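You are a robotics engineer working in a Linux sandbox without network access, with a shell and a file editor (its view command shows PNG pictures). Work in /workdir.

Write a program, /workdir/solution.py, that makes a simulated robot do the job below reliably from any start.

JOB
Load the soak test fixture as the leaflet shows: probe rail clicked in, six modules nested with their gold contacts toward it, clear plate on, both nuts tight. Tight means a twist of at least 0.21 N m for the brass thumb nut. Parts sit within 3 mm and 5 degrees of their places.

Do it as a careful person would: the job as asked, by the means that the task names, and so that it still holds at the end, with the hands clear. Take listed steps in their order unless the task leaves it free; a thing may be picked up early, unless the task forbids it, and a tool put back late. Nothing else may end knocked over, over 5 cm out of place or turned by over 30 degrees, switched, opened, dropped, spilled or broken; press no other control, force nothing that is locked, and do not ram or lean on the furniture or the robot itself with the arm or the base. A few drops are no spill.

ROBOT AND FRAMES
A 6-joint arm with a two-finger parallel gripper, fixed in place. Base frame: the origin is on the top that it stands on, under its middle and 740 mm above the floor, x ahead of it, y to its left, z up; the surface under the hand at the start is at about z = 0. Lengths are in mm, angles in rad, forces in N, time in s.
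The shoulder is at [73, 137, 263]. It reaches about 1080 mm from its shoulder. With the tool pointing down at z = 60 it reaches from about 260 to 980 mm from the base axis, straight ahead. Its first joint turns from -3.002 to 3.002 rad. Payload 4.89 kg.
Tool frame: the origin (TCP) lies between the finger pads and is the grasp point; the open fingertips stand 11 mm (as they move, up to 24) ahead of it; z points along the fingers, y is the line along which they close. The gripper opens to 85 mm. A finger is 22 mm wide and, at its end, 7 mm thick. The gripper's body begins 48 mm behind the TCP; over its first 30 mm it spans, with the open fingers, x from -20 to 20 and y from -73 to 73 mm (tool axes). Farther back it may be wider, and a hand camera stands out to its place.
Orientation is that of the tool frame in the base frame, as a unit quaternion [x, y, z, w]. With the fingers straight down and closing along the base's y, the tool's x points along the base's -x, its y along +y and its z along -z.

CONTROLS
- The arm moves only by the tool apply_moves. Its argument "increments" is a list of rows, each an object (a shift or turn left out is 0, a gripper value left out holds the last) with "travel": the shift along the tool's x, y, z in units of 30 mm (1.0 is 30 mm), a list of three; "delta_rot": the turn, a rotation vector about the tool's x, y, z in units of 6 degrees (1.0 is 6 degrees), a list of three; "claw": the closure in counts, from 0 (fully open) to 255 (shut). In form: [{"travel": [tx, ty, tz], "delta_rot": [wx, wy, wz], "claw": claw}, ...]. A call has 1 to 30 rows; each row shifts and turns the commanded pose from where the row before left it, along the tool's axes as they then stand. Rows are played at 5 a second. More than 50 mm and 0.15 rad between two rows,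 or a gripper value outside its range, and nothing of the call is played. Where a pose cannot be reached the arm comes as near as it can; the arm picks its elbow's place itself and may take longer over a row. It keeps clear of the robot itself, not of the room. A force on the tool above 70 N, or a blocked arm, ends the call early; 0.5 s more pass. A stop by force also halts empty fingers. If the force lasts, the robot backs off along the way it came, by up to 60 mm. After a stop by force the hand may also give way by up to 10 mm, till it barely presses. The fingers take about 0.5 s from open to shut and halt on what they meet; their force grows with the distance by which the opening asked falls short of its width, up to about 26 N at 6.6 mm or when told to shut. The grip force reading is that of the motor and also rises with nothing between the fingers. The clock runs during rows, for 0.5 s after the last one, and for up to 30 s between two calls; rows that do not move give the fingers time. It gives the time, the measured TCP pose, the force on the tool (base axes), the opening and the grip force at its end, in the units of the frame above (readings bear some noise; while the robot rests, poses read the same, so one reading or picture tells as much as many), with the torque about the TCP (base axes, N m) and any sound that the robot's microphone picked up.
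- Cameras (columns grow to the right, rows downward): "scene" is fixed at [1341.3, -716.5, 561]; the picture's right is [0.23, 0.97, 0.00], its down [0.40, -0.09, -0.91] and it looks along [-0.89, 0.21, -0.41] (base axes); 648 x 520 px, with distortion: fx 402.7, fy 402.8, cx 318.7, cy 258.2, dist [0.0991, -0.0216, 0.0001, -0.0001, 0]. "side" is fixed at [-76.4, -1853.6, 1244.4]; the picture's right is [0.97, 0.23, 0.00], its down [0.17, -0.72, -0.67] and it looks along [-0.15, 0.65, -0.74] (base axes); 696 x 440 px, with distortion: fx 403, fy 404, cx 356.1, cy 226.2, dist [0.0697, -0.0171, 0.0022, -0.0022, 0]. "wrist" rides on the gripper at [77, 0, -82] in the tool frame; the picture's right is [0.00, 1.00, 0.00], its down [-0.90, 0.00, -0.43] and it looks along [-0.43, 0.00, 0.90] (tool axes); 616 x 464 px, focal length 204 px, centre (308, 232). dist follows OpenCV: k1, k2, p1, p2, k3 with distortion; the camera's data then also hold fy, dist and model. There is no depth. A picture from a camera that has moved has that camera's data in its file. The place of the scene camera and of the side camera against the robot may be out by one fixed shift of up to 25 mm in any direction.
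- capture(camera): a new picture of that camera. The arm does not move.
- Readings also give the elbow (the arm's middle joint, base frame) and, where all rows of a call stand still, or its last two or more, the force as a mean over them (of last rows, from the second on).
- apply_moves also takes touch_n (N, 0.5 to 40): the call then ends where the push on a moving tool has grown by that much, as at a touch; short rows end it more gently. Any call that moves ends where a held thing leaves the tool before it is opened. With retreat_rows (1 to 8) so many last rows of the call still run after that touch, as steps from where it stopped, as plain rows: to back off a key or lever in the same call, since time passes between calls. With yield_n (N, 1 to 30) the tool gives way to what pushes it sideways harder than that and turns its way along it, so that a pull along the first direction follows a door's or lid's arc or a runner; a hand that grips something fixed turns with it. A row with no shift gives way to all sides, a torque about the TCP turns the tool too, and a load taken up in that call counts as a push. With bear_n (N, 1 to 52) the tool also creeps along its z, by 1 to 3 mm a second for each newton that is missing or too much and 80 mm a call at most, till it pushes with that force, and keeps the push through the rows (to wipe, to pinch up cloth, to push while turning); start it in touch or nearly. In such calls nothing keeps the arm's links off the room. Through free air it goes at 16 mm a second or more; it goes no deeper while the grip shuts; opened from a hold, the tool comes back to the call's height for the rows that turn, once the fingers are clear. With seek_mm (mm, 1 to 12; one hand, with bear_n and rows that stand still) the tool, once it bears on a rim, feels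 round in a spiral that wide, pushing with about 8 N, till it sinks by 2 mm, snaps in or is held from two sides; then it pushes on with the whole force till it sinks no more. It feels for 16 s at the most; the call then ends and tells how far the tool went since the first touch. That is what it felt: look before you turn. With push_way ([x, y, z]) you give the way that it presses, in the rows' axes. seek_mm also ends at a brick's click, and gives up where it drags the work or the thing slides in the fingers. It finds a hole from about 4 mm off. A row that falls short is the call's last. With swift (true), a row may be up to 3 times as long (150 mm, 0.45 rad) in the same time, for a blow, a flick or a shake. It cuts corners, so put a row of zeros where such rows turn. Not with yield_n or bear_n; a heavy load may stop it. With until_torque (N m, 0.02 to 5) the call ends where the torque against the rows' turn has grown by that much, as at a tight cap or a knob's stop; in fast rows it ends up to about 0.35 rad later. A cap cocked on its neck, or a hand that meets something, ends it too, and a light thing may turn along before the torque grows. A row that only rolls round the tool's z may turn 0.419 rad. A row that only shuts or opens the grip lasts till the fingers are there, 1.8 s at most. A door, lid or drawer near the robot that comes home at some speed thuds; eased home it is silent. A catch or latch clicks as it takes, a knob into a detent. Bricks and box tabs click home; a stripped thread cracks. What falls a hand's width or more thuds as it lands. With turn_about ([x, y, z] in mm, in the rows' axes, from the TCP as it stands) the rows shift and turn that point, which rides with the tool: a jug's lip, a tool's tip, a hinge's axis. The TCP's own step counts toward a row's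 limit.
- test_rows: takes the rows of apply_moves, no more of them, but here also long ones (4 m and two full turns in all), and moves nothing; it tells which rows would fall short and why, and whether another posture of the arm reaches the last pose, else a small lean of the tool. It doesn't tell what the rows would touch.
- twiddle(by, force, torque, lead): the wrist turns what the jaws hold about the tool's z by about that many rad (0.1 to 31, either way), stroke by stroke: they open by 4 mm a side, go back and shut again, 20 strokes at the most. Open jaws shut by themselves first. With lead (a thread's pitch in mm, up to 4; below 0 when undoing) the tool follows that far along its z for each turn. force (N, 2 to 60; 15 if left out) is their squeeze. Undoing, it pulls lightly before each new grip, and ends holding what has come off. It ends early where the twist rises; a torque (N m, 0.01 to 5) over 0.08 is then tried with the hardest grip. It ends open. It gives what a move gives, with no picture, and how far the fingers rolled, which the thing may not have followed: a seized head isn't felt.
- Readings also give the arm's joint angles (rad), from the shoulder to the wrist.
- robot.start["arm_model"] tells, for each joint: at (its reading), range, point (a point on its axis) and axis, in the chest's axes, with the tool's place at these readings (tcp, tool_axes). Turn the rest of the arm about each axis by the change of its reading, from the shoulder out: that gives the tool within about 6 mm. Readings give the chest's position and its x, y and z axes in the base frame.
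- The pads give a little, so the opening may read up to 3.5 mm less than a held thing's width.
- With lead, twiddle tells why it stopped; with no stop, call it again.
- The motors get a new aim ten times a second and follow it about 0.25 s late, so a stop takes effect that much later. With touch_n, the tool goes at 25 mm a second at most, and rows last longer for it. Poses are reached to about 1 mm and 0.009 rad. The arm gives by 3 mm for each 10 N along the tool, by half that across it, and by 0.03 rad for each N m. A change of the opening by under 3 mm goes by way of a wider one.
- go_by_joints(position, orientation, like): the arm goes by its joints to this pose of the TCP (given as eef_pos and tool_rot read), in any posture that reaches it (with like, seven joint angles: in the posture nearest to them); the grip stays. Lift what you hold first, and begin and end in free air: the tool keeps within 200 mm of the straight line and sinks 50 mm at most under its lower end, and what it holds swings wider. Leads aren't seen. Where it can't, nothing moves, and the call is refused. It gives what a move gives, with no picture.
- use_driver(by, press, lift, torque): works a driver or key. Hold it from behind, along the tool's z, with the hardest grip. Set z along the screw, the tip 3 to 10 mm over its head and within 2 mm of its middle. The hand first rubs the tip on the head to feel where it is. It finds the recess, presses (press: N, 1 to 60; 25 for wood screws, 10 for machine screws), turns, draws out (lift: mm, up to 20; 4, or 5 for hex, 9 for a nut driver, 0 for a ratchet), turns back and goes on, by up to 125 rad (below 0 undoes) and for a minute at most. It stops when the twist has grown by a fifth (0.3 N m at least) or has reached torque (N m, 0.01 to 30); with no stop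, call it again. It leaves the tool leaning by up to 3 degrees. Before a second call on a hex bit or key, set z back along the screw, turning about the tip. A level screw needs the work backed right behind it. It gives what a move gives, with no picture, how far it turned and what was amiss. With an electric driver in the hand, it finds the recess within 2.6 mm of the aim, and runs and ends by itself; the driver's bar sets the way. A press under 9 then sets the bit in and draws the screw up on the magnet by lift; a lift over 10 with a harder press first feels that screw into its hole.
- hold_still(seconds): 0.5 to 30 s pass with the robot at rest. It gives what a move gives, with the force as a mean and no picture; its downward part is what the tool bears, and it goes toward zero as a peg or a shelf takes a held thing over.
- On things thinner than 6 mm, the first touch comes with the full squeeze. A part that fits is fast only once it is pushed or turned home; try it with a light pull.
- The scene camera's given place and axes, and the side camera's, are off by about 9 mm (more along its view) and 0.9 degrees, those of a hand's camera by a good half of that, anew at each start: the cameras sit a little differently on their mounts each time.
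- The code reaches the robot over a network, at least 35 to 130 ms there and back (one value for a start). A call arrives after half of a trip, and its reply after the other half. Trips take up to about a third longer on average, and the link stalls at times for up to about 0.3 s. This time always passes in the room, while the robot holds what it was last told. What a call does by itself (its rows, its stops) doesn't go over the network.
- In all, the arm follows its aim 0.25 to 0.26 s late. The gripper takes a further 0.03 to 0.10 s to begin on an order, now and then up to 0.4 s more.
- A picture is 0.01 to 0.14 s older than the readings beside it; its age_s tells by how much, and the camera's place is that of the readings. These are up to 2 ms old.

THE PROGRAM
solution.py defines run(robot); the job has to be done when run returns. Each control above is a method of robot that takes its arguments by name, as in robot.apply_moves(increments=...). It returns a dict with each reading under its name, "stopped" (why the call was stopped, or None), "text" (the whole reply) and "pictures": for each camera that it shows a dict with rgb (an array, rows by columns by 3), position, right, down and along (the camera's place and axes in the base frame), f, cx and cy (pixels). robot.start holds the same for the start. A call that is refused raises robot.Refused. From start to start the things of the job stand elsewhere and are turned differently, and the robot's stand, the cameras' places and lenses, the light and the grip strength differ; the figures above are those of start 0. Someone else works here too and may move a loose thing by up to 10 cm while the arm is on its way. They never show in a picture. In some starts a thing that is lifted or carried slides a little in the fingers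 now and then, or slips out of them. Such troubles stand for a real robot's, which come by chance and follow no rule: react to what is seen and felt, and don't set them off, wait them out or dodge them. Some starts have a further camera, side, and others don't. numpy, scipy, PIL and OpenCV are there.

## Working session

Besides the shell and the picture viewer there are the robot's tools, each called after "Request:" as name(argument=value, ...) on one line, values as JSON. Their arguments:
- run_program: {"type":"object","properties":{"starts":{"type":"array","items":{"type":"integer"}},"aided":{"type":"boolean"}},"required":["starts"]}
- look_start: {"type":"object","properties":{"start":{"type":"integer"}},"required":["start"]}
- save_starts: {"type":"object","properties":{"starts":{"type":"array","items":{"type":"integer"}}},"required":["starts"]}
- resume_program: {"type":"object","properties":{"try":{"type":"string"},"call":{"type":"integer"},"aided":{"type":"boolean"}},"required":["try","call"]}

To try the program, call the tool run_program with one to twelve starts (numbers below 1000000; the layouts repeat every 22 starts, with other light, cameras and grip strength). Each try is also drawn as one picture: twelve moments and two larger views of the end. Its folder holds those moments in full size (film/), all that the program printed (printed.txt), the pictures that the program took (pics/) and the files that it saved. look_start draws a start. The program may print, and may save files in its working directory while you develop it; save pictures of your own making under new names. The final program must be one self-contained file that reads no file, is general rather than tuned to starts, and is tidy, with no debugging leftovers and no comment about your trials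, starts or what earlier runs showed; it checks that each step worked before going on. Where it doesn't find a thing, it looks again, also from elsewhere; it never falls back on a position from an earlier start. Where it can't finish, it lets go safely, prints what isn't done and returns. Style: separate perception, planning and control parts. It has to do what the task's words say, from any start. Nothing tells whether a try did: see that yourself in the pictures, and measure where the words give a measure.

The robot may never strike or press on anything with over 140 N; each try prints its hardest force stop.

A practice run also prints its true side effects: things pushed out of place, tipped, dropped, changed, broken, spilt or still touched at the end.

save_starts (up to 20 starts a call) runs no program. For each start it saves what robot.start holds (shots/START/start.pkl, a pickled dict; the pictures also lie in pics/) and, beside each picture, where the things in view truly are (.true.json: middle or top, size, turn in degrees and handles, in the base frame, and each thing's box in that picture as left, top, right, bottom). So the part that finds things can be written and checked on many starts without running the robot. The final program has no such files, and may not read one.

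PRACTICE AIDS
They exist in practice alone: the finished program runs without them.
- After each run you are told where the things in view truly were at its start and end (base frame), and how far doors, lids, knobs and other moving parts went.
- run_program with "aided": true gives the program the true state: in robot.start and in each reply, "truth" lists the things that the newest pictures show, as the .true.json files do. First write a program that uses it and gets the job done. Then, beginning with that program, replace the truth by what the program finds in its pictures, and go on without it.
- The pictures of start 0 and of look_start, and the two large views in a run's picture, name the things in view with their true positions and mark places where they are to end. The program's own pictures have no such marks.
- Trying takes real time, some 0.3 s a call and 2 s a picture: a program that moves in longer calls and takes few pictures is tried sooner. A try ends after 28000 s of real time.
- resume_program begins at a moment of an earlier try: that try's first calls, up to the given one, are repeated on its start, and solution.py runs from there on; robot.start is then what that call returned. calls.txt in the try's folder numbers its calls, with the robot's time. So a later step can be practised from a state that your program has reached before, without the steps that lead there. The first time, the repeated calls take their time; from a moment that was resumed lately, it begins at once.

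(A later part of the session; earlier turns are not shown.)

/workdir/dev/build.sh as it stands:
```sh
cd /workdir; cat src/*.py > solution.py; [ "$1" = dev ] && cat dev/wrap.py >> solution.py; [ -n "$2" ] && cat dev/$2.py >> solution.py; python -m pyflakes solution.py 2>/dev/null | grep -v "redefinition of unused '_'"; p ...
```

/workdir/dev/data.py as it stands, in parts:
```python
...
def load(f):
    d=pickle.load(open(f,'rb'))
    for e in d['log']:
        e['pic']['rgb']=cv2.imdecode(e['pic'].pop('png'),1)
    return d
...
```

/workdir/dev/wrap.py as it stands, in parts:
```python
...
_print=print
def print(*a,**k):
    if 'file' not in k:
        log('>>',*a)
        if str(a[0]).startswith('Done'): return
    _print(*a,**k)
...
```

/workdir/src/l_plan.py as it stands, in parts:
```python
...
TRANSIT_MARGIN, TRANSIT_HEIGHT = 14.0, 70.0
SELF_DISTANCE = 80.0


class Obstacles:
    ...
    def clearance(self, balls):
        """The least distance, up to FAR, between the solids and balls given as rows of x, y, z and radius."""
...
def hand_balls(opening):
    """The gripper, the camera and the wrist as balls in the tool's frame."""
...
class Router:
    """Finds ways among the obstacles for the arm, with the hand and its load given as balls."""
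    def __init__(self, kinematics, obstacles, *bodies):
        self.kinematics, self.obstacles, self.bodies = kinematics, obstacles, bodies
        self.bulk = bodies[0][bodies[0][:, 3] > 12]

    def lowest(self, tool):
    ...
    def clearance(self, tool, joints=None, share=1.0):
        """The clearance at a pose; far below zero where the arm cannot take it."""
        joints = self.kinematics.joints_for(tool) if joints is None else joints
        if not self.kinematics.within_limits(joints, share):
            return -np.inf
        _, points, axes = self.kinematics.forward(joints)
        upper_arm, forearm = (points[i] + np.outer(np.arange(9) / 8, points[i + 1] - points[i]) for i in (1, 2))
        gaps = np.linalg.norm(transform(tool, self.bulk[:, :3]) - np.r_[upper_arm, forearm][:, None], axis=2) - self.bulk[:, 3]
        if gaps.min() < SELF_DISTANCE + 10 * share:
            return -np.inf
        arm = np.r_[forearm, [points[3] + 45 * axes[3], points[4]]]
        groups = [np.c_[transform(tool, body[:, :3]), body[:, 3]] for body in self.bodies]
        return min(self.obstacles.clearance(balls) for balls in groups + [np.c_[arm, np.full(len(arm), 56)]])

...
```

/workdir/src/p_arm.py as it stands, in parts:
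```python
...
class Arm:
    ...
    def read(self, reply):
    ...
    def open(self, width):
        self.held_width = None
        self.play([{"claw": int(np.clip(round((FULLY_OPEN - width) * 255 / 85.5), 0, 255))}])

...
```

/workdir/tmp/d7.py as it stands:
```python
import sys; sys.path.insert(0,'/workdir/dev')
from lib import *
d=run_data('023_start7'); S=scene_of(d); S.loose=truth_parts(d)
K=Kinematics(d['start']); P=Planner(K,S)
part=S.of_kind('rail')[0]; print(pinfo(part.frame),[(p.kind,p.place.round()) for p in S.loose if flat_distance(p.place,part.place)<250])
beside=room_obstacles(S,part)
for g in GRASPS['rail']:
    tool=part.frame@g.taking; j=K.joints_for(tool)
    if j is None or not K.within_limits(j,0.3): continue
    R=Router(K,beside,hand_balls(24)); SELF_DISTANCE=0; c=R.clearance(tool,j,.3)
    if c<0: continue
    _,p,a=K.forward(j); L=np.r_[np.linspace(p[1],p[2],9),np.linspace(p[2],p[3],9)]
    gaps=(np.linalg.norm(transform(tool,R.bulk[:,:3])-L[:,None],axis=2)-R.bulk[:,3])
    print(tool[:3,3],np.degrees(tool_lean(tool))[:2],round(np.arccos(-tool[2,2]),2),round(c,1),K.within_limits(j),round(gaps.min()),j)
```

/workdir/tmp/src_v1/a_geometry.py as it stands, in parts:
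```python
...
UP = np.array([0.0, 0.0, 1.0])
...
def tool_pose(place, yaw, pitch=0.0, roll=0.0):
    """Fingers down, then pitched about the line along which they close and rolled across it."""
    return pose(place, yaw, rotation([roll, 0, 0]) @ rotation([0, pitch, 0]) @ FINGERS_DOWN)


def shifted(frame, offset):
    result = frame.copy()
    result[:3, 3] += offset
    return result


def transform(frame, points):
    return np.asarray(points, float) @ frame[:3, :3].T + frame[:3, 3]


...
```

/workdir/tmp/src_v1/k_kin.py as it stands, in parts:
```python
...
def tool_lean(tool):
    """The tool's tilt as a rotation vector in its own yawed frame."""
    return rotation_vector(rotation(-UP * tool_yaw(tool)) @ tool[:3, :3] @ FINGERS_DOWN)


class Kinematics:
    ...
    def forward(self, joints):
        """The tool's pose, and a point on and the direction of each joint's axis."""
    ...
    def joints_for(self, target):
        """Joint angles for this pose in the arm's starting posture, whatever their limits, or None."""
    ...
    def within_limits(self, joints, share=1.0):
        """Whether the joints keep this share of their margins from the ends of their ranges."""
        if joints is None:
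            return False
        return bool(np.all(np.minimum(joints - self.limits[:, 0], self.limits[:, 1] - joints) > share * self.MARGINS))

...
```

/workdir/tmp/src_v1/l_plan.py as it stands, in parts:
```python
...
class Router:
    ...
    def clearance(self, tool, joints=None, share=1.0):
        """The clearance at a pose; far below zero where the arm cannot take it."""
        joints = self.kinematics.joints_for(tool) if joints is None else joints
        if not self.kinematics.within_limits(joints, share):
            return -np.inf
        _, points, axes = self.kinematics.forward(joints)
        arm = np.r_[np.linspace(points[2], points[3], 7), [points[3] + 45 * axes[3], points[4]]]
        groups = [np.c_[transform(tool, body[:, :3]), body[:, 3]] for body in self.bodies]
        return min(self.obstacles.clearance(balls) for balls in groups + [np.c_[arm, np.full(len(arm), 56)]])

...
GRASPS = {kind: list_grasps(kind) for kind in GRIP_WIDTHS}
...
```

```bash
cd /workdir; cat >> tmp/d7.py <<'E'
print(K.limits.tolist())
for g in GRASPS['rail']:
    tool=part.frame@g.taking; l=np.degrees(tool_lean(tool))[:2]
    if abs(abs(l[0])-30.8)<2 and abs(abs(l[1])-55.2)<2:
        j=K.joints_for(tool)
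        if j is None or not K.within_limits(j,0.0): continue
        _,p,a=K.forward(j); L=np.r_[np.linspace(p[1],p[2],9),np.linspace(p[2],p[3],9)]; hb=hand_balls(24); R=Router(K,beside,hb)
        gaps=(np.linalg.norm(transform(tool,R.bulk[:,:3])-L[:,None],axis=2)-R.bulk[:,3])
        print(tool[:3,3],l,j,K.within_limits(j),round(gaps.min()),beside.clearance(np.c_[transform(tool,hb[:,:3]),hb[:,3]]),beside.clearance(np.c_[L[9:],np.full(9,56)]))
E
python tmp/d7.py | tail -n +6
```

```text
[[-2.96706, 2.96706], [-1.65806, 1.95477], [0.03491, 2.86234], [-1.15192, 4.76475], [-2.96706, 2.96706], [-3.05433, 3.05433]]
[181.99 -89.11  34.07] [30.81 55.23] [-1.89  0.55  2.61  2.06  1.53 -0.49] True 104 -86.26797485351562 -8.019058227539062
[192.29 -90.37  34.07] [-30.81  55.23] [-1.49  0.57  2.46  1.93  1.61  0.49] True 104 -100.1988525390625 -63.672576904296875
[197.33 -49.34  34.07] [-30.81 -55.23] [0.08 0.74 2.75 2.78 2.5  1.88] False 84 -15.254534721374512 11.130691528320312
[197.33 -49.34  34.07] [30.81 55.23] [ 0.08  0.74  2.75  2.78  2.5  -1.26] False 66 0.4582366943359375 11.109878540039062
[192.29 -90.37  34.07] [ 30.81 -55.23] [-1.49  0.57  2.46  1.93  1.61 -2.65] True 104 -100.1988525390625 -63.6590576171875
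[181.99 -89.11  34.07] [-30.81 -55.23] [-1.89  0.55  2.61  2.06  1.53  2.65] True 104 -86.26797485351562 -8.032318115234375
[ 174.67 -148.66   34.07] [30.81 55.23] [-1.86  0.57  2.44  1.91  1.5  -0.47] True 104 -145.83102416992188 -64.94476318359375
[ 184.98 -149.92   34.07] [-30.81  55.23] [-1.52  0.6   2.32  1.81  1.64  0.47] True 104 -159.76190185546875 -118.81039428710938
[ 190.01 -108.89   34.07] [-30.81 -55.23] [-0.21  1.21  2.84  3.75  2.65  1.4 ] False 76 -15.254534721374512 -51.06947326660156
[ 190.01 -108.89   34.07] [30.81 55.23] [-0.21  1.21  2.84  3.75  2.65 -1.74] False 76 -5.8486480712890625 -51.096771240234375
[ 184.98 -149.92   34.07] [ 30.81 -55.23] [-1.52  0.6   2.32  1.81  1.64 -2.67] True 104 -159.76190185546875 -118.79833984375
[ 174.67 -148.66   34.07] [-30.81 -55.23] [-1.86  0.57  2.44  1.91  1.5   2.67] True 104 -145.83102416992188 -64.93341064453125
[188.32 -37.49  34.07] [30.81 55.23] [-1.94  0.59  2.75  2.23  1.57 -0.51] False 104 -45.39485168457031 -15.24029541015625
[198.63 -38.76  34.07] [-30.81  55.23] [-1.45  0.55  2.58  2.03  1.57  0.51] True 104 -48.577545166015625 -17.236251831054688
[193.36   3.54  34.07] [ 30.81 -55.23] [0.53 0.84 2.82 3.   2.53 2.84] False 82 -20.187637329101562 -36.01869201660156
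[203.66   2.27  34.07] [-30.81 -55.23] [0.28 0.61 2.63 2.37 2.36 2.1 ] True 92 -15.254534721374512 40.0
[203.66   2.27  34.07] [30.81 55.23] [ 0.28  0.61  2.63  2.37  2.36 -1.04] True 65 6.484023571014404 40.0
[193.36   3.54  34.07] [-30.81  55.23] [ 0.53  0.84  2.82  3.    2.53 -0.3 ] False 49 -20.608169555664062 -36.027984619140625
[198.63 -38.76  34.07] [ 30.81 -55.23] [-1.45  0.55  2.58  2.03  1.57 -2.63] True 104 -48.577545166015625 -17.220748901367188
[188.32 -37.49  34.07] [-30.81 -55.23] [-1.94  0.59  2.75  2.23  1.57  2.63] False 104 -45.39485168457031 -15.25927734375
[ 168.34 -200.27   34.07] [30.81 55.23] [-1.83  0.6   2.3   1.8   1.48 -0.46] True 104 -197.45236206054688 -118.96908569335938
[ 178.64 -201.54   34.07] [-30.81  55.23] [-1.54  0.64  2.19  1.72  1.66  0.47] True 104 -211.38320922851562 -167.81353759765625
[ 183.68 -160.51   34.07] [-30.81 -55.23] [-0.51  1.58  2.76  4.61  2.66  0.76] False 28 -24.64732551574707 -75.4002914428711
[ 183.68 -160.51   34.07] [30.81 55.23] [-0.51  1.58  2.76  4.61  2.66 -2.38] False 27 -12.18585205078125 -75.40144348144531
[ 178.64 -201.54   34.07] [ 30.81 -55.23] [-1.54  0.64  2.19  1.72  1.66 -2.68] True 104 -211.38320922851562 -167.80252075195312
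[ 168.34 -200.27   34.07] [-30.81 -55.23] [-1.83  0.6   2.3   1.8   1.48  2.68] True 104 -197.45236206054688 -118.9588623046875
```

```bash
cd /workdir; python - <<'E'
def sub(f,a,b):
    s=open(f).read(); assert s.count(a)==1,(f,a[:60],s.count(a)); open(f,'w').write(s.replace(a,b))
L='src/l_plan.py'
sub(L,'''        self.bulk = bodies[0][bodies[0][:, 3] > 12]
''','')
sub(L,'''        upper_arm, forearm = (points[i] + np.outer(np.arange(9) / 8, points[i + 1] - points[i]) for i in (1, 2))
        gaps = np.linalg.norm(transform(tool, self.bulk[:, :3]) - np.r_[upper_arm, forearm][:, None], axis=2) - self.bulk[:, 3]
        if gaps.min() < SELF_DISTANCE + 10 * share:
            return -np.inf
        arm = np.r_[forearm, [points[3] + 45 * axes[3], points[4]]]
''','''        arm = np.r_[np.linspace(points[2], points[3], 7), [points[3] + 45 * axes[3], points[4]]]
''')
sub(L,"SELF_DISTANCE = 80.0\n","")
E
cat > dev/oor.py <<'E'

def run(robot):
    arm=Arm(robot); K=arm.kinematics; np.set_printoptions(precision=2)
    def test(t):
        rows=[r for r in arm.rows([shifted(t,UP*100+[60,0,0]),shifted(t,UP*60),t],60,.24) if r]; j=K.joints_for(t)
        _print(t[:3,3],np.degrees(tool_lean(t))[:2].round(),j,robot.test_rows(increments=rows)['text'][:150])
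    for x in (340,325,310,300,290,270): test(tool_pose((x,0,60),0))
    d=pickle.load(open('/workdir/tmp/l7.pkl','rb')) if False else None
    for yaw,p,r in ((-97,45,26),(-97,45,-26),(83,-45,26),(83,-45,-26),(-97,-45,26),(83,45,26),(-97,-45,-26),(83,45,-26)):
        t=tool_pose((205.3,-1.8,36.8),np.radians(yaw),np.radians(p),np.radians(r)); j=K.joints_for(t)
        if K.within_limits(j,.3) and t[0,2]<0 and t[1,2]<0: test(t)
E
bash dev/build.sh dev oor
```

```text
1920 solution.py
```

Request:
resume_program(try="023_start7", call=1)

```text
start 7: the program ran to its end; ended at 2 s after 8 calls; force stops 0; side effects: none; picture: runs/026_start7/film.png
truly, at the start (base frame, mm): silver sensor module middle [781.0, 12.0, 18.0], turned 126.0 degrees; silver sensor module middle [922.0, -38.0, 14.0], turned 68.0 degrees; silver sensor module middle [673.0, 188.0, 14.0], turned -69.0 degrees; silver sensor module middle [757.0, -114.0, 14.0], turned 119.0 degrees; silver sensor module middle [563.0, 346.0, 14.0], turned 83.0 degrees; silver sensor module middle [758.0, 185.0, 14.0], turned 114.0 degrees; clear hold-down plate middle [227.0, 240.0, 19.0], turned -164.0 degrees; white probe rail middle [186.0, -99.0, 13.0], turned -97.0 degrees; brass thumb nut middle [588.0, -25.0, 7.0], turned 65.0 degrees; brass thumb nut middle [776.0, 257.0, 7.0], turned 80.0 degrees
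truly, at the end (base frame, mm): silver sensor module middle [781.0, 12.0, 18.0], turned 126.0 degrees; silver sensor module middle [922.0, -38.0, 14.0], turned 68.0 degrees; silver sensor module middle [673.0, 188.0, 14.0], turned -69.0 degrees; silver sensor module middle [757.0, -114.0, 14.0], turned 119.0 degrees; silver sensor module middle [563.0, 346.0, 14.0], turned 83.0 degrees; silver sensor module middle [758.0, 185.0, 14.0], turned 114.0 degrees; clear hold-down plate middle [227.0, 240.0, 19.0], turned -164.0 degrees; white probe rail middle [186.0, -99.0, 13.0], turned -97.0 degrees; brass thumb nut middle [588.0, -25.0, 7.0], turned 65.0 degrees; brass thumb nut middle [776.0, 257.0, 7.0], turned 80.0 degrees
[340.   0.  60.] [0. 0.] [-0.5   0.14  2.78  2.91  1.57 -0.5 ] every row is in reach
[325.   0.  60.] [0. 0.] [-0.53  0.11  2.82  2.93  1.57 -0.53] would fall short: row 10 (row 10: the arm would meet the robot's body; short by 41.0 mm and 0.0 rad; no clear posture reaches the last pose from here;
[310.   0.  60.] [0. 0.] [-0.57  0.08  2.86  2.95  1.57 -0.57] would fall short: row 9, 10 (row 9: the arm would meet the robot's body; short by 3.0 mm and 0.0 rad; no clear posture reaches the last pose from here
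[300.   0.  60.] [0. 0.] [-0.59  0.06  2.89  2.95  1.57 -0.59] would fall short: row 10, 11 (row 10: the arm would meet the robot's body; short by 12.0 mm and 0.0 rad; another posture of the arm reaches the last p
[290.   0.  60.] [0. 0.] [-0.62  0.04  2.92  2.96  1.57 -0.62] would fall short: row 10, 11 (row 10: the arm would meet the robot's body; short by 19.0 mm and 0.0 rad; another posture of the arm reaches the last p
[270.   0.  60.] [0. 0.] [-0.69 -0.01  2.98  2.97  1.57 -0.69] would fall short: row 10, 11 (row 10: the arm would meet the robot's body; short by 34.0 mm and 0.0 rad; another posture of the arm reaches the last p
[205.3  -1.8  36.8] [29. 42.] [ 0.1   0.48  2.72  2.57  2.24 -1.32] would fall short: row 11 (row 11: the arm would meet the robot's body; short by 7.0 mm and 0.0 rad; another posture of the arm reaches the last pose)
[205.3  -1.8  36.8] [-29. -42.] [0.1  0.48 2.72 2.57 2.24 1.83] would fall short: row 11 (row 11: the arm would meet the robot's body; short by 7.0 mm and 0.0 rad; another posture of the arm reaches the last pose)
```

```bash
cd /workdir; bash dev/build.sh dev; python dev/tp.py 0 | head -1
```

```text
1909 solution.py
7 8s r!reloc:63/23/423 r:0/20/223 m:0/20/223 m:0/20/221 m:0/20/223 m:0/20/223 m:30/20/421 m:0/20/223 p:15/20/223 n:0/20/221 n:0/20/221
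Traceback (most recent call last):
  File "/workdir/dev/tp.py", line 28, in <module>
    print(st%22,f'{time.time()-t0:.0f}s',' '.join(out),flush=True)
    ~~~~~^^^^^^^^^^^^^^^^^^^^^^^^^^^^^^^^^^^^^^^^^^^^^^^^^^^^^^^^^
BrokenPipeError: [Errno 32] Broken pipe
Exception ignored on flushing sys.stdout:
BrokenPipeError: [Errno 32] Broken pipe
```

Request:
run_program(starts=[44,47,48,51,54,63,49,50,52,53,56,57], aided=true)

```text
start 44: the program ran to its end; ended at 922 s after 390 calls; force stops 0; side effects: none; picture: runs/027_start44/film.png
truly, at the start (base frame, mm): silver sensor module middle [373.0, 105.0, 18.0], turned 35.0 degrees; silver sensor module middle [247.0, -170.0, 14.0], turned -39.0 degrees; silver sensor module middle [659.0, -144.0, 14.0], turned 148.0 degrees; silver sensor module middle [212.0, -62.0, 14.0], turned -136.0 degrees; silver sensor module middle [325.0, -192.0, 14.0], turned 152.0 degrees; silver sensor module middle [370.0, -232.0, 14.0], turned -59.0 degrees; clear hold-down plate middle [540.0, -413.0, 19.0], turned -133.0 degrees; white probe rail middle [729.0, -303.0, 13.0], turned -18.0 degrees; brass thumb nut middle [381.0, -299.0, 7.0], turned -25.0 degrees; brass thumb nut middle [578.0, -29.0, 7.0], turned 157.0 degrees; leaflet middle [715.0, 43.0, 133.0], turned -44.0 degrees; pink antistatic tray middle [356.0, 94.0, 5.0], turned -36.0 degrees
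truly, at the end (base frame, mm): silver sensor module middle [419.0, -161.0, 30.0], turned 135.0 degrees; silver sensor module middle [462.0, -203.0, 30.0], turned 136.0 degrees; silver sensor module middle [564.0, -186.0, 30.0], turned -45.0 degrees; silver sensor module middle [521.0, -143.0, 30.0], turned -45.0 degrees; silver sensor module middle [504.0, -245.0, 30.0], turned 135.0 degrees; silver sensor module middle [479.0, -101.0, 30.0], turned -44.0 degrees; clear hold-down plate middle [492.0, -174.0, 63.0], turned -45.0 degrees; white probe rail middle [491.0, -173.0, 27.0], turned -45.0 degrees; brass thumb nut middle [574.0, -255.0, 65.0], turned -64.0 degrees; brass thumb nut middle [409.0, -91.0, 65.0], turned 120.0 degrees; leaflet middle [715.0, 43.0, 133.0], turned -44.0 degrees; pink antistatic tray middle [356.0, 94.0, 5.0], turned -36.0 degrees
Trying again: the hand caught on something.

start 47: the program ran to its end; ended at 886 s after 380 calls; force stops 0; side effects: none; picture: runs/027_start47/film.png
truly, at the start (base frame, mm): silver sensor module middle [841.0, -303.0, 18.0], turned -137.0 degrees; silver sensor module middle [936.0, -202.0, 14.0], turned 115.0 degrees; silver sensor module middle [792.0, -115.0, 14.0], turned -143.0 degrees; silver sensor module middle [598.0, -63.0, 14.0], turned 175.0 degrees; silver sensor module middle [670.0, -126.0, 14.0], turned 145.0 degrees; silver sensor module middle [740.0, -348.0, 18.0], turned -114.0 degrees; clear hold-down plate middle [128.0, -295.0, 19.0], turned -39.0 degrees; white probe rail middle [528.0, -414.0, 13.0], turned 19.0 degrees; brass thumb nut middle [774.0, -474.0, 7.0], turned -145.0 degrees; brass thumb nut middle [549.0, -147.0, 7.0], turned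 -113.0 degrees
truly, at the end (base frame, mm): silver sensor module middle [480.0, -233.0, 30.0], turned 0.0 degrees; silver sensor module middle [540.0, -232.0, 30.0], turned 0.0 degrees; silver sensor module middle [420.0, -233.0, 30.0], turned 0.0 degrees; silver sensor module middle [480.0, -318.0, 30.0], turned 180.0 degrees; silver sensor module middle [421.0, -317.0, 30.0], turned 180.0 degrees; silver sensor module middle [540.0, -318.0, 30.0], turned 180.0 degrees; clear hold-down plate middle [481.0, -276.0, 63.0], turned 0.0 degrees; white probe rail middle [480.0, -275.0, 27.0], turned 0.0 degrees; brass thumb nut middle [596.0, -275.0, 65.0], turned -164.0 degrees; brass thumb nut middle [364.0, -275.0, 65.0], turned -130.0 degrees; leaflet middle [480.0, -579.0, 133.0], turned -180.0 degrees; pink antistatic tray middle [763.0, -333.0, 5.0], turned 177.0 degrees

start 48: the program ran to its end; ended at 918 s after 382 calls; force stops 0; side effects: none; picture: runs/027_start48/film.png
truly, at the start (base frame, mm): silver sensor module middle [778.0, -217.0, 14.0], turned 38.0 degrees; silver sensor module middle [677.0, -394.0, 18.0], turned 111.0 degrees; silver sensor module middle [543.0, -122.0, 14.0], turned 137.0 degrees; silver sensor module middle [847.0, -190.0, 14.0], turned -109.0 degrees; silver sensor module middle [823.0, -393.0, 18.0], turned 50.0 degrees; silver sensor module middle [619.0, -159.0, 14.0], turned 179.0 degrees; clear hold-down plate middle [154.0, -495.0, 19.0], turned -79.0 degrees; white probe rail middle [455.0, -408.0, 13.0], turned -20.0 degrees; brass thumb nut middle [432.0, -163.0, 7.0], turned -27.0 degrees; brass thumb nut middle [778.0, -123.0, 7.0], turned -71.0 degrees; leaflet middle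 [480.0, -579.0, 133.0], turned -180.0 degrees
truly, at the end (base frame, mm): silver sensor module middle [421.0, -233.0, 30.0], turned 0.0 degrees; silver sensor module middle [540.0, -318.0, 30.0], turned -180.0 degrees; silver sensor module middle [420.0, -317.0, 30.0], turned 180.0 degrees; silver sensor module middle [540.0, -232.0, 30.0], turned 0.0 degrees; silver sensor module middle [480.0, -232.0, 30.0], turned 0.0 degrees; silver sensor module middle [480.0, -317.0, 30.0], turned 179.0 degrees; clear hold-down plate middle [480.0, -275.0, 63.0], turned 0.0 degrees; white probe rail middle [480.0, -275.0, 27.0], turned 0.0 degrees; brass thumb nut middle [364.0, -275.0, 65.0], turned -48.0 degrees; brass thumb nut middle [596.0, -275.0, 65.0], turned -96.0 degrees; leaflet middle [480.0, -579.0, 133.0], turned -180.0 degrees; pink antistatic tray middle [751.0, -356.0, 5.0], turned 172.0 degrees

start 51: the program ran to its end; ended at 385 s after 176 calls; force stops 0; side effects: none; picture: runs/027_start51/film.png
truly, at the start (base frame, mm): silver sensor module middle [781.0, 12.0, 18.0], turned 126.0 degrees; silver sensor module middle [922.0, -38.0, 14.0], turned 68.0 degrees; silver sensor module middle [673.0, 188.0, 14.0], turned -69.0 degrees; silver sensor module middle [757.0, -114.0, 14.0], turned 119.0 degrees; silver sensor module middle [563.0, 347.0, 14.0], turned 83.0 degrees; silver sensor module middle [758.0, 185.0, 14.0], turned 114.0 degrees; clear hold-down plate middle [227.0, 240.0, 19.0], turned -164.0 degrees; white probe rail middle [186.0, -99.0, 13.0], turned -97.0 degrees; brass thumb nut middle [588.0, -25.0, 7.0], turned 65.0 degrees; brass thumb nut middle [776.0, 257.0, 7.0], turned 80.0 degrees
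truly, at the end (base frame, mm): silver sensor module middle [781.0, 12.0, 18.0], turned 126.0 degrees; silver sensor module middle [922.0, -38.0, 14.0], turned 68.0 degrees; silver sensor module middle [673.0, 188.0, 14.0], turned -69.0 degrees; silver sensor module middle [757.0, -114.0, 14.0], turned 119.0 degrees; silver sensor module middle [563.0, 347.0, 14.0], turned 83.0 degrees; silver sensor module middle [758.0, 185.0, 14.0], turned 114.0 degrees; clear hold-down plate middle [227.0, 240.0, 19.0], turned -164.0 degrees; white probe rail middle [186.0, -99.0, 13.0], turned -97.0 degrees; brass thumb nut middle [588.0, -25.0, 7.0], turned 65.0 degrees; brass thumb nut middle [776.0, 257.0, 7.0], turned 80.0 degrees; leaflet middle [489.0, -167.0, 133.0], turned 177.0 degrees; pink antistatic tray middle [767.0, 62.0, 5.0], turned -178.0 degrees
Trying again: the rail is out of reach.
Trying again: the rail is out of reach.
Trying again: there is no way to take the rail.
Trying again: there is no way to take the rail.
Trying again: there is no way to take the rail.
Trying again: there is no way to take the rail.
Trying again: there is no way to take the rail.
Trying again: there is no way to take the rail.
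Trying again: there is no way to take the rail.
Trying again: there is no way to take the rail.
Trying again: there is no way to take the rail.
Trying again: there is no way to take the rail.
Stopped: the rail could not be put in. Not done: probe rail, module 1, module 2, module 3, module 4, module 5, module 6, clear plate, thumb nut 1, thumb nut 2.

start 54: the program ran to its end; ended at 970 s after 413 calls; force stops 0; side effects: none; picture: runs/027_start54/film.png
truly, at the start (base frame, mm): silver sensor module middle [873.0, -138.0, 14.0], turned -1.0 degrees; silver sensor module middle [595.0, -96.0, 14.0], turned 54.0 degrees; silver sensor module middle [671.0, -200.0, 14.0], turned -4.0 degrees; silver sensor module middle [805.0, -72.0, 14.0], turned 111.0 degrees; silver sensor module middle [588.0, -401.0, 14.0], turned -29.0 degrees; silver sensor module middle [817.0, -276.0, 18.0], turned -14.0 degrees; clear hold-down plate middle [167.0, -253.0, 19.0], turned 179.0 degrees; white probe rail middle [220.0, -376.0, 13.0], turned -177.0 degrees; brass thumb nut middle [441.0, -115.0, 7.0], turned -141.0 degrees; brass thumb nut middle [930.0, -341.0, 7.0], turned -160.0 degrees
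truly, at the end (base frame, mm): silver sensor module middle [540.0, -232.0, 30.0], turned 0.0 degrees; silver sensor module middle [540.0, -318.0, 30.0], turned -180.0 degrees; silver sensor module middle [480.0, -318.0, 30.0], turned 180.0 degrees; silver sensor module middle [481.0, -233.0, 30.0], turned 0.0 degrees; silver sensor module middle [421.0, -317.0, 30.0], turned -180.0 degrees; silver sensor module middle [420.0, -232.0, 30.0], turned 0.0 degrees; clear hold-down plate middle [480.0, -275.0, 63.0], turned 180.0 degrees; white probe rail middle [480.0, -275.0, 27.0], turned -180.0 degrees; brass thumb nut middle [364.0, -275.0, 65.0], turned -168.0 degrees; brass thumb nut middle [596.0, -275.0, 65.0], turned -159.0 degrees; leaflet middle [475.0, -568.0, 133.0], turned 175.0 degrees; pink antistatic tray middle [765.0, -330.0, 5.0], turned -180.0 degrees

start 63: the program ran to its end; ended at 1000 s after 444 calls; force stops 0; side effects: none; picture: runs/027_start63/film.png
truly, at the start (base frame, mm): silver sensor module middle [407.0, -566.0, 14.0], turned 179.0 degrees; silver sensor module middle [767.0, -575.0, 14.0], turned 133.0 degrees; silver sensor module middle [607.0, -175.0, 14.0], turned 163.0 degrees; silver sensor module middle [322.0, -335.0, 14.0], turned -58.0 degrees; silver sensor module middle [635.0, -250.0, 14.0], turned 40.0 degrees; silver sensor module middle [701.0, -357.0, 14.0], turned 112.0 degrees; clear hold-down plate middle [330.0, 34.0, 19.0], turned 167.0 degrees; white probe rail middle [213.0, -90.0, 13.0], turned 127.0 degrees; brass thumb nut middle [283.0, -286.0, 7.0], turned 111.0 degrees; brass thumb nut middle [549.0, -215.0, 7.0], turned -70.0 degrees; leaflet middle [151.0, -412.0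, 133.0], turned 136.0 degrees; pink antistatic tray middle [590.0, -491.0, 5.0], turned 135.0 degrees
truly, at the end (base frame, mm): silver sensor module middle [500.0, -264.0, 30.0], turned -45.0 degrees; silver sensor module middle [458.0, -220.0, 30.0], turned -45.0 degrees; silver sensor module middle [415.0, -179.0, 30.0], turned -45.0 degrees; silver sensor module middle [356.0, -238.0, 30.0], turned 135.0 degrees; silver sensor module middle [440.0, -324.0, 30.0], turned 135.0 degrees; silver sensor module middle [398.0, -280.0, 30.0], turned 135.0 degrees; clear hold-down plate middle [429.0, -252.0, 63.0], turned 135.0 degrees; white probe rail middle [428.0, -251.0, 27.0], turned 135.0 degrees; brass thumb nut middle [510.0, -333.0, 65.0], turned 92.0 degrees; brass thumb nut middle [346.0, -169.0, 65.0], turned -97.0 degrees; leaflet middle [151.0, -412.0, 133.0], turned 136.0 degrees; pink antistatic tray middle [590.0, -491.0, 5.0], turned 135.0 degrees
Trying again: the fingers missed the module.

start 49: the program ran to its end; ended at 1033 s after 439 calls; force stops 0; side effects: none; picture: runs/027_start49/film.png
truly, at the start (base frame, mm): silver sensor module middle [825.0, -455.0, 14.0], turned 57.0 degrees; silver sensor module middle [547.0, -99.0, 14.0], turned -124.0 degrees; silver sensor module middle [742.0, -470.0, 14.0], turned 93.0 degrees; silver sensor module middle [758.0, -165.0, 14.0], turned -119.0 degrees; silver sensor module middle [936.0, -223.0, 14.0], turned 115.0 degrees; silver sensor module middle [561.0, -421.0, 14.0], turned -170.0 degrees; clear hold-down plate middle [182.0, -291.0, 19.0], turned -178.0 degrees; white probe rail middle [133.0, -486.0, 13.0], turned 57.0 degrees; brass thumb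 nut middle [412.0, -110.0, 7.0], turned -121.0 degrees; brass thumb nut middle [712.0, -102.0, 7.0], turned -141.0 degrees
truly, at the end (base frame, mm): silver sensor module middle [480.0, -233.0, 30.0], turned 0.0 degrees; silver sensor module middle [480.0, -318.0, 30.0], turned -180.0 degrees; silver sensor module middle [420.0, -232.0, 30.0], turned 0.0 degrees; silver sensor module middle [540.0, -318.0, 30.0], turned 179.0 degrees; silver sensor module middle [540.0, -232.0, 30.0], turned 0.0 degrees; silver sensor module middle [420.0, -318.0, 30.0], turned 180.0 degrees; clear hold-down plate middle [480.0, -275.0, 63.0], turned 180.0 degrees; white probe rail middle [480.0, -275.0, 27.0], turned 0.0 degrees; brass thumb nut middle [364.0, -275.0, 65.0], turned -138.0 degrees; brass thumb nut middle [596.0, -275.0, 65.0], turned -175.0 degrees; leaflet middle [480.0, -579.0, 133.0], turned 180.0 degrees; pink antistatic tray middle [765.0, -330.0, 5.0], turned 180.0 degrees
Trying again: the part slipped out of the fingers.

start 50: the program ran to its end; ended at 952 s after 419 calls; force stops 0; side effects: none; picture: runs/027_start50/film.png
truly, at the start (base frame, mm): silver sensor module middle [785.0, -274.0, 18.0], turned 4.0 degrees; silver sensor module middle [841.0, -374.0, 18.0], turned 110.0 degrees; silver sensor module middle [706.0, -285.0, 18.0], turned 140.0 degrees; silver sensor module middle [822.0, -127.0, 14.0], turned -55.0 degrees; silver sensor module middle [589.0, -405.0, 14.0], turned -33.0 degrees; silver sensor module middle [586.0, -112.0, 14.0], turned -83.0 degrees; clear hold-down plate middle [171.0, -265.0, 19.0], turned 179.0 degrees; white probe rail middle [270.0, -404.0, 13.0], turned 7.0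 degrees; brass thumb nut middle [674.0, -196.0, 7.0], turned 13.0 degrees; brass thumb nut middle [505.0, -129.0, 7.0], turned -40.0 degrees; leaflet middle [483.0, -568.0, 133.0], turned -177.0 degrees
truly, at the end (base frame, mm): silver sensor module middle [420.0, -233.0, 30.0], turned 0.0 degrees; silver sensor module middle [540.0, -232.0, 30.0], turned 0.0 degrees; silver sensor module middle [540.0, -318.0, 30.0], turned -180.0 degrees; silver sensor module middle [480.0, -232.0, 30.0], turned 0.0 degrees; silver sensor module middle [420.0, -318.0, 30.0], turned 180.0 degrees; silver sensor module middle [480.0, -318.0, 30.0], turned -180.0 degrees; clear hold-down plate middle [481.0, -275.0, 63.0], turned 180.0 degrees; white probe rail middle [480.0, -275.0, 27.0], turned 0.0 degrees; brass thumb nut middle [596.0, -275.0, 65.0], turned -6.0 degrees; brass thumb nut middle [364.0, -275.0, 65.0], turned -57.0 degrees; leaflet middle [483.0, -568.0, 133.0], turned -177.0 degrees; pink antistatic tray middle [765.0, -330.0, 5.0], turned -180.0 degrees

start 52: the program ran to its end; ended at 972 s after 419 calls; force stops 0; side effects: none; picture: runs/027_start52/film.png
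truly, at the start (base frame, mm): silver sensor module middle [493.0, -422.0, 14.0], turned 161.0 degrees; silver sensor module middle [861.0, -495.0, 14.0], turned -66.0 degrees; silver sensor module middle [424.0, -135.0, 14.0], turned -18.0 degrees; silver sensor module middle [922.0, -357.0, 14.0], turned -44.0 degrees; silver sensor module middle [954.0, -163.0, 14.0], turned 167.0 degrees; silver sensor module middle [388.0, -403.0, 14.0], turned 137.0 degrees; clear hold-down plate middle [144.0, -291.0, 19.0], turned 180.0 degrees; white probe rail middle [118.0, -437.0, 13.0], turned 11.0 degrees; brass thumb nut middle [574.0, -416.0, 7.0], turned 136.0 degrees; brass thumb nut middle [607.0, -115.0, 7.0], turned -60.0 degrees; leaflet middle [462.0, -578.0, 133.0], turned -177.0 degrees
truly, at the end (base frame, mm): silver sensor module middle [420.0, -317.0, 30.0], turned -179.0 degrees; silver sensor module middle [420.0, -232.0, 30.0], turned 0.0 degrees; silver sensor module middle [480.0, -318.0, 30.0], turned -180.0 degrees; silver sensor module middle [480.0, -232.0, 30.0], turned 0.0 degrees; silver sensor module middle [540.0, -233.0, 30.0], turned 0.0 degrees; silver sensor module middle [540.0, -318.0, 30.0], turned -180.0 degrees; clear hold-down plate middle [481.0, -275.0, 63.0], turned -180.0 degrees; white probe rail middle [480.0, -275.0, 27.0], turned 0.0 degrees; brass thumb nut middle [364.0, -275.0, 65.0], turned 122.0 degrees; brass thumb nut middle [596.0, -275.0, 65.0], turned -87.0 degrees; leaflet middle [462.0, -578.0, 133.0], turned -177.0 degrees; pink antistatic tray middle [765.0, -330.0, 5.0], turned -180.0 degrees

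start 53: the program ran to its end; ended at 878 s after 375 calls; force stops 0; side effects: none; picture: runs/027_start53/film.png
truly, at the start (base frame, mm): silver sensor module middle [810.0, -178.0, 14.0], turned 173.0 degrees; silver sensor module middle [817.0, -344.0, 18.0], turned -120.0 degrees; silver sensor module middle [808.0, -266.0, 18.0], turned 177.0 degrees; silver sensor module middle [684.0, -12.0, 14.0], turned -28.0 degrees; silver sensor module middle [726.0, -270.0, 18.0], turned 89.0 degrees; silver sensor module middle [776.0, -497.0, 14.0], turned 11.0 degrees; clear hold-down plate middle [246.0, -239.0, 19.0], turned 100.0 degrees; white probe rail middle [287.0, -434.0, 13.0], turned 178.0 degrees; brass thumb nut middle [558.0, -84.0, 7.0], turned 4.0 degrees; brass thumb nut middle [576.0, -420.0, 7.0], turned 63.0 degrees; leaflet middle [480.0, -579.0, 133.0], turned -180.0 degrees
truly, at the end (base frame, mm): silver sensor module middle [480.0, -232.0, 30.0], turned -1.0 degrees; silver sensor module middle [421.0, -232.0, 30.0], turned 0.0 degrees; silver sensor module middle [480.0, -318.0, 30.0], turned 180.0 degrees; silver sensor module middle [540.0, -318.0, 30.0], turned 180.0 degrees; silver sensor module middle [420.0, -318.0, 30.0], turned -180.0 degrees; silver sensor module middle [540.0, -233.0, 30.0], turned 0.0 degrees; clear hold-down plate middle [480.0, -274.0, 63.0], turned 180.0 degrees; white probe rail middle [480.0, -275.0, 27.0], turned 180.0 degrees; brass thumb nut middle [596.0, -275.0, 65.0], turned -29.0 degrees; brass thumb nut middle [364.0, -275.0, 65.0], turned 49.0 degrees; leaflet middle [480.0, -579.0, 133.0], turned -180.0 degrees; pink antistatic tray middle [782.0, -321.0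, 5.0], turned 177.0 degrees

start 56: the program ran to its end; ended at 891 s after 376 calls; force stops 0; side effects: none; picture: runs/027_start56/film.png
truly, at the start (base frame, mm): silver sensor module middle [723.0, -217.0, 14.0], turned 22.0 degrees; silver sensor module middle [615.0, -398.0, 14.0], turned -139.0 degrees; silver sensor module middle [433.0, -138.0, 14.0], turned -168.0 degrees; silver sensor module middle [886.0, -122.0, 14.0], turned 36.0 degrees; silver sensor module middle [581.0, -91.0, 14.0], turned 41.0 degrees; silver sensor module middle [442.0, -408.0, 14.0], turned 121.0 degrees; clear hold-down plate middle [285.0, -169.0, 19.0], turned -95.0 degrees; white probe rail middle [178.0, -461.0, 13.0], turned -113.0 degrees; brass thumb nut middle [352.0, -389.0, 7.0], turned 78.0 degrees; brass thumb nut middle [788.0, -197.0, 7.0], turned 52.0 degrees; pink antistatic tray middle [765.0, -330.0, 5.0], turned -180.0 degrees
truly, at the end (base frame, mm): silver sensor module middle [481.0, -233.0, 30.0], turned 0.0 degrees; silver sensor module middle [540.0, -318.0, 30.0], turned 179.0 degrees; silver sensor module middle [480.0, -317.0, 30.0], turned -180.0 degrees; silver sensor module middle [540.0, -232.0, 30.0], turned 1.0 degrees; silver sensor module middle [421.0, -233.0, 30.0], turned 0.0 degrees; silver sensor module middle [420.0, -317.0, 30.0], turned 180.0 degrees; clear hold-down plate middle [481.0, -275.0, 63.0], turned 180.0 degrees; white probe rail middle [480.0, -275.0, 27.0], turned -180.0 degrees; brass thumb nut middle [364.0, -275.0, 65.0], turned 55.0 degrees; brass thumb nut middle [596.0, -275.0, 65.0], turned 25.0 degrees; leaflet middle [540.0, -572.0, 133.0], turned 179.0 degrees; pink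 antistatic tray middle [765.0, -330.0, 5.0], turned -180.0 degrees

start 57: the program ran to its end; ended at 1028 s after 437 calls; force stops 0; side effects: none; picture: runs/027_start57/film.png
truly, at the start (base frame, mm): silver sensor module middle [822.0, -327.0, 18.0], turned -177.0 degrees; silver sensor module middle [612.0, -152.0, 14.0], turned 101.0 degrees; silver sensor module middle [440.0, -139.0, 14.0], turned 156.0 degrees; silver sensor module middle [698.0, -335.0, 18.0], turned -23.0 degrees; silver sensor module middle [954.0, -287.0, 14.0], turned 18.0 degrees; silver sensor module middle [709.0, -201.0, 14.0], turned -123.0 degrees; clear hold-down plate middle [164.0, -292.0, 19.0], turned 178.0 degrees; white probe rail middle [415.0, -400.0, 13.0], turned 7.0 degrees; brass thumb nut middle [588.0, -391.0, 7.0], turned 166.0 degrees; brass thumb nut middle [626.0, -83.0, 7.0], turned 134.0 degrees
truly, at the end (base frame, mm): silver sensor module middle [481.0, -232.0, 30.0], turned 0.0 degrees; silver sensor module middle [481.0, -317.0, 30.0], turned -180.0 degrees; silver sensor module middle [421.0, -317.0, 30.0], turned -180.0 degrees; silver sensor module middle [540.0, -318.0, 30.0], turned 180.0 degrees; silver sensor module middle [540.0, -232.0, 30.0], turned 0.0 degrees; silver sensor module middle [420.0, -233.0, 30.0], turned 0.0 degrees; clear hold-down plate middle [480.0, -275.0, 63.0], turned -180.0 degrees; white probe rail middle [480.0, -275.0, 27.0], turned 0.0 degrees; brass thumb nut middle [364.0, -275.0, 65.0], turned 149.0 degrees; brass thumb nut middle [596.0, -275.0, 65.0], turned 109.0 degrees; leaflet middle [544.0, -559.0, 133.0], turned -177.0 degrees; pink antistatic tray middle [764.0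, -333.0, 5.0], turned -180.0 degrees
Trying again: the hand caught on something.
```

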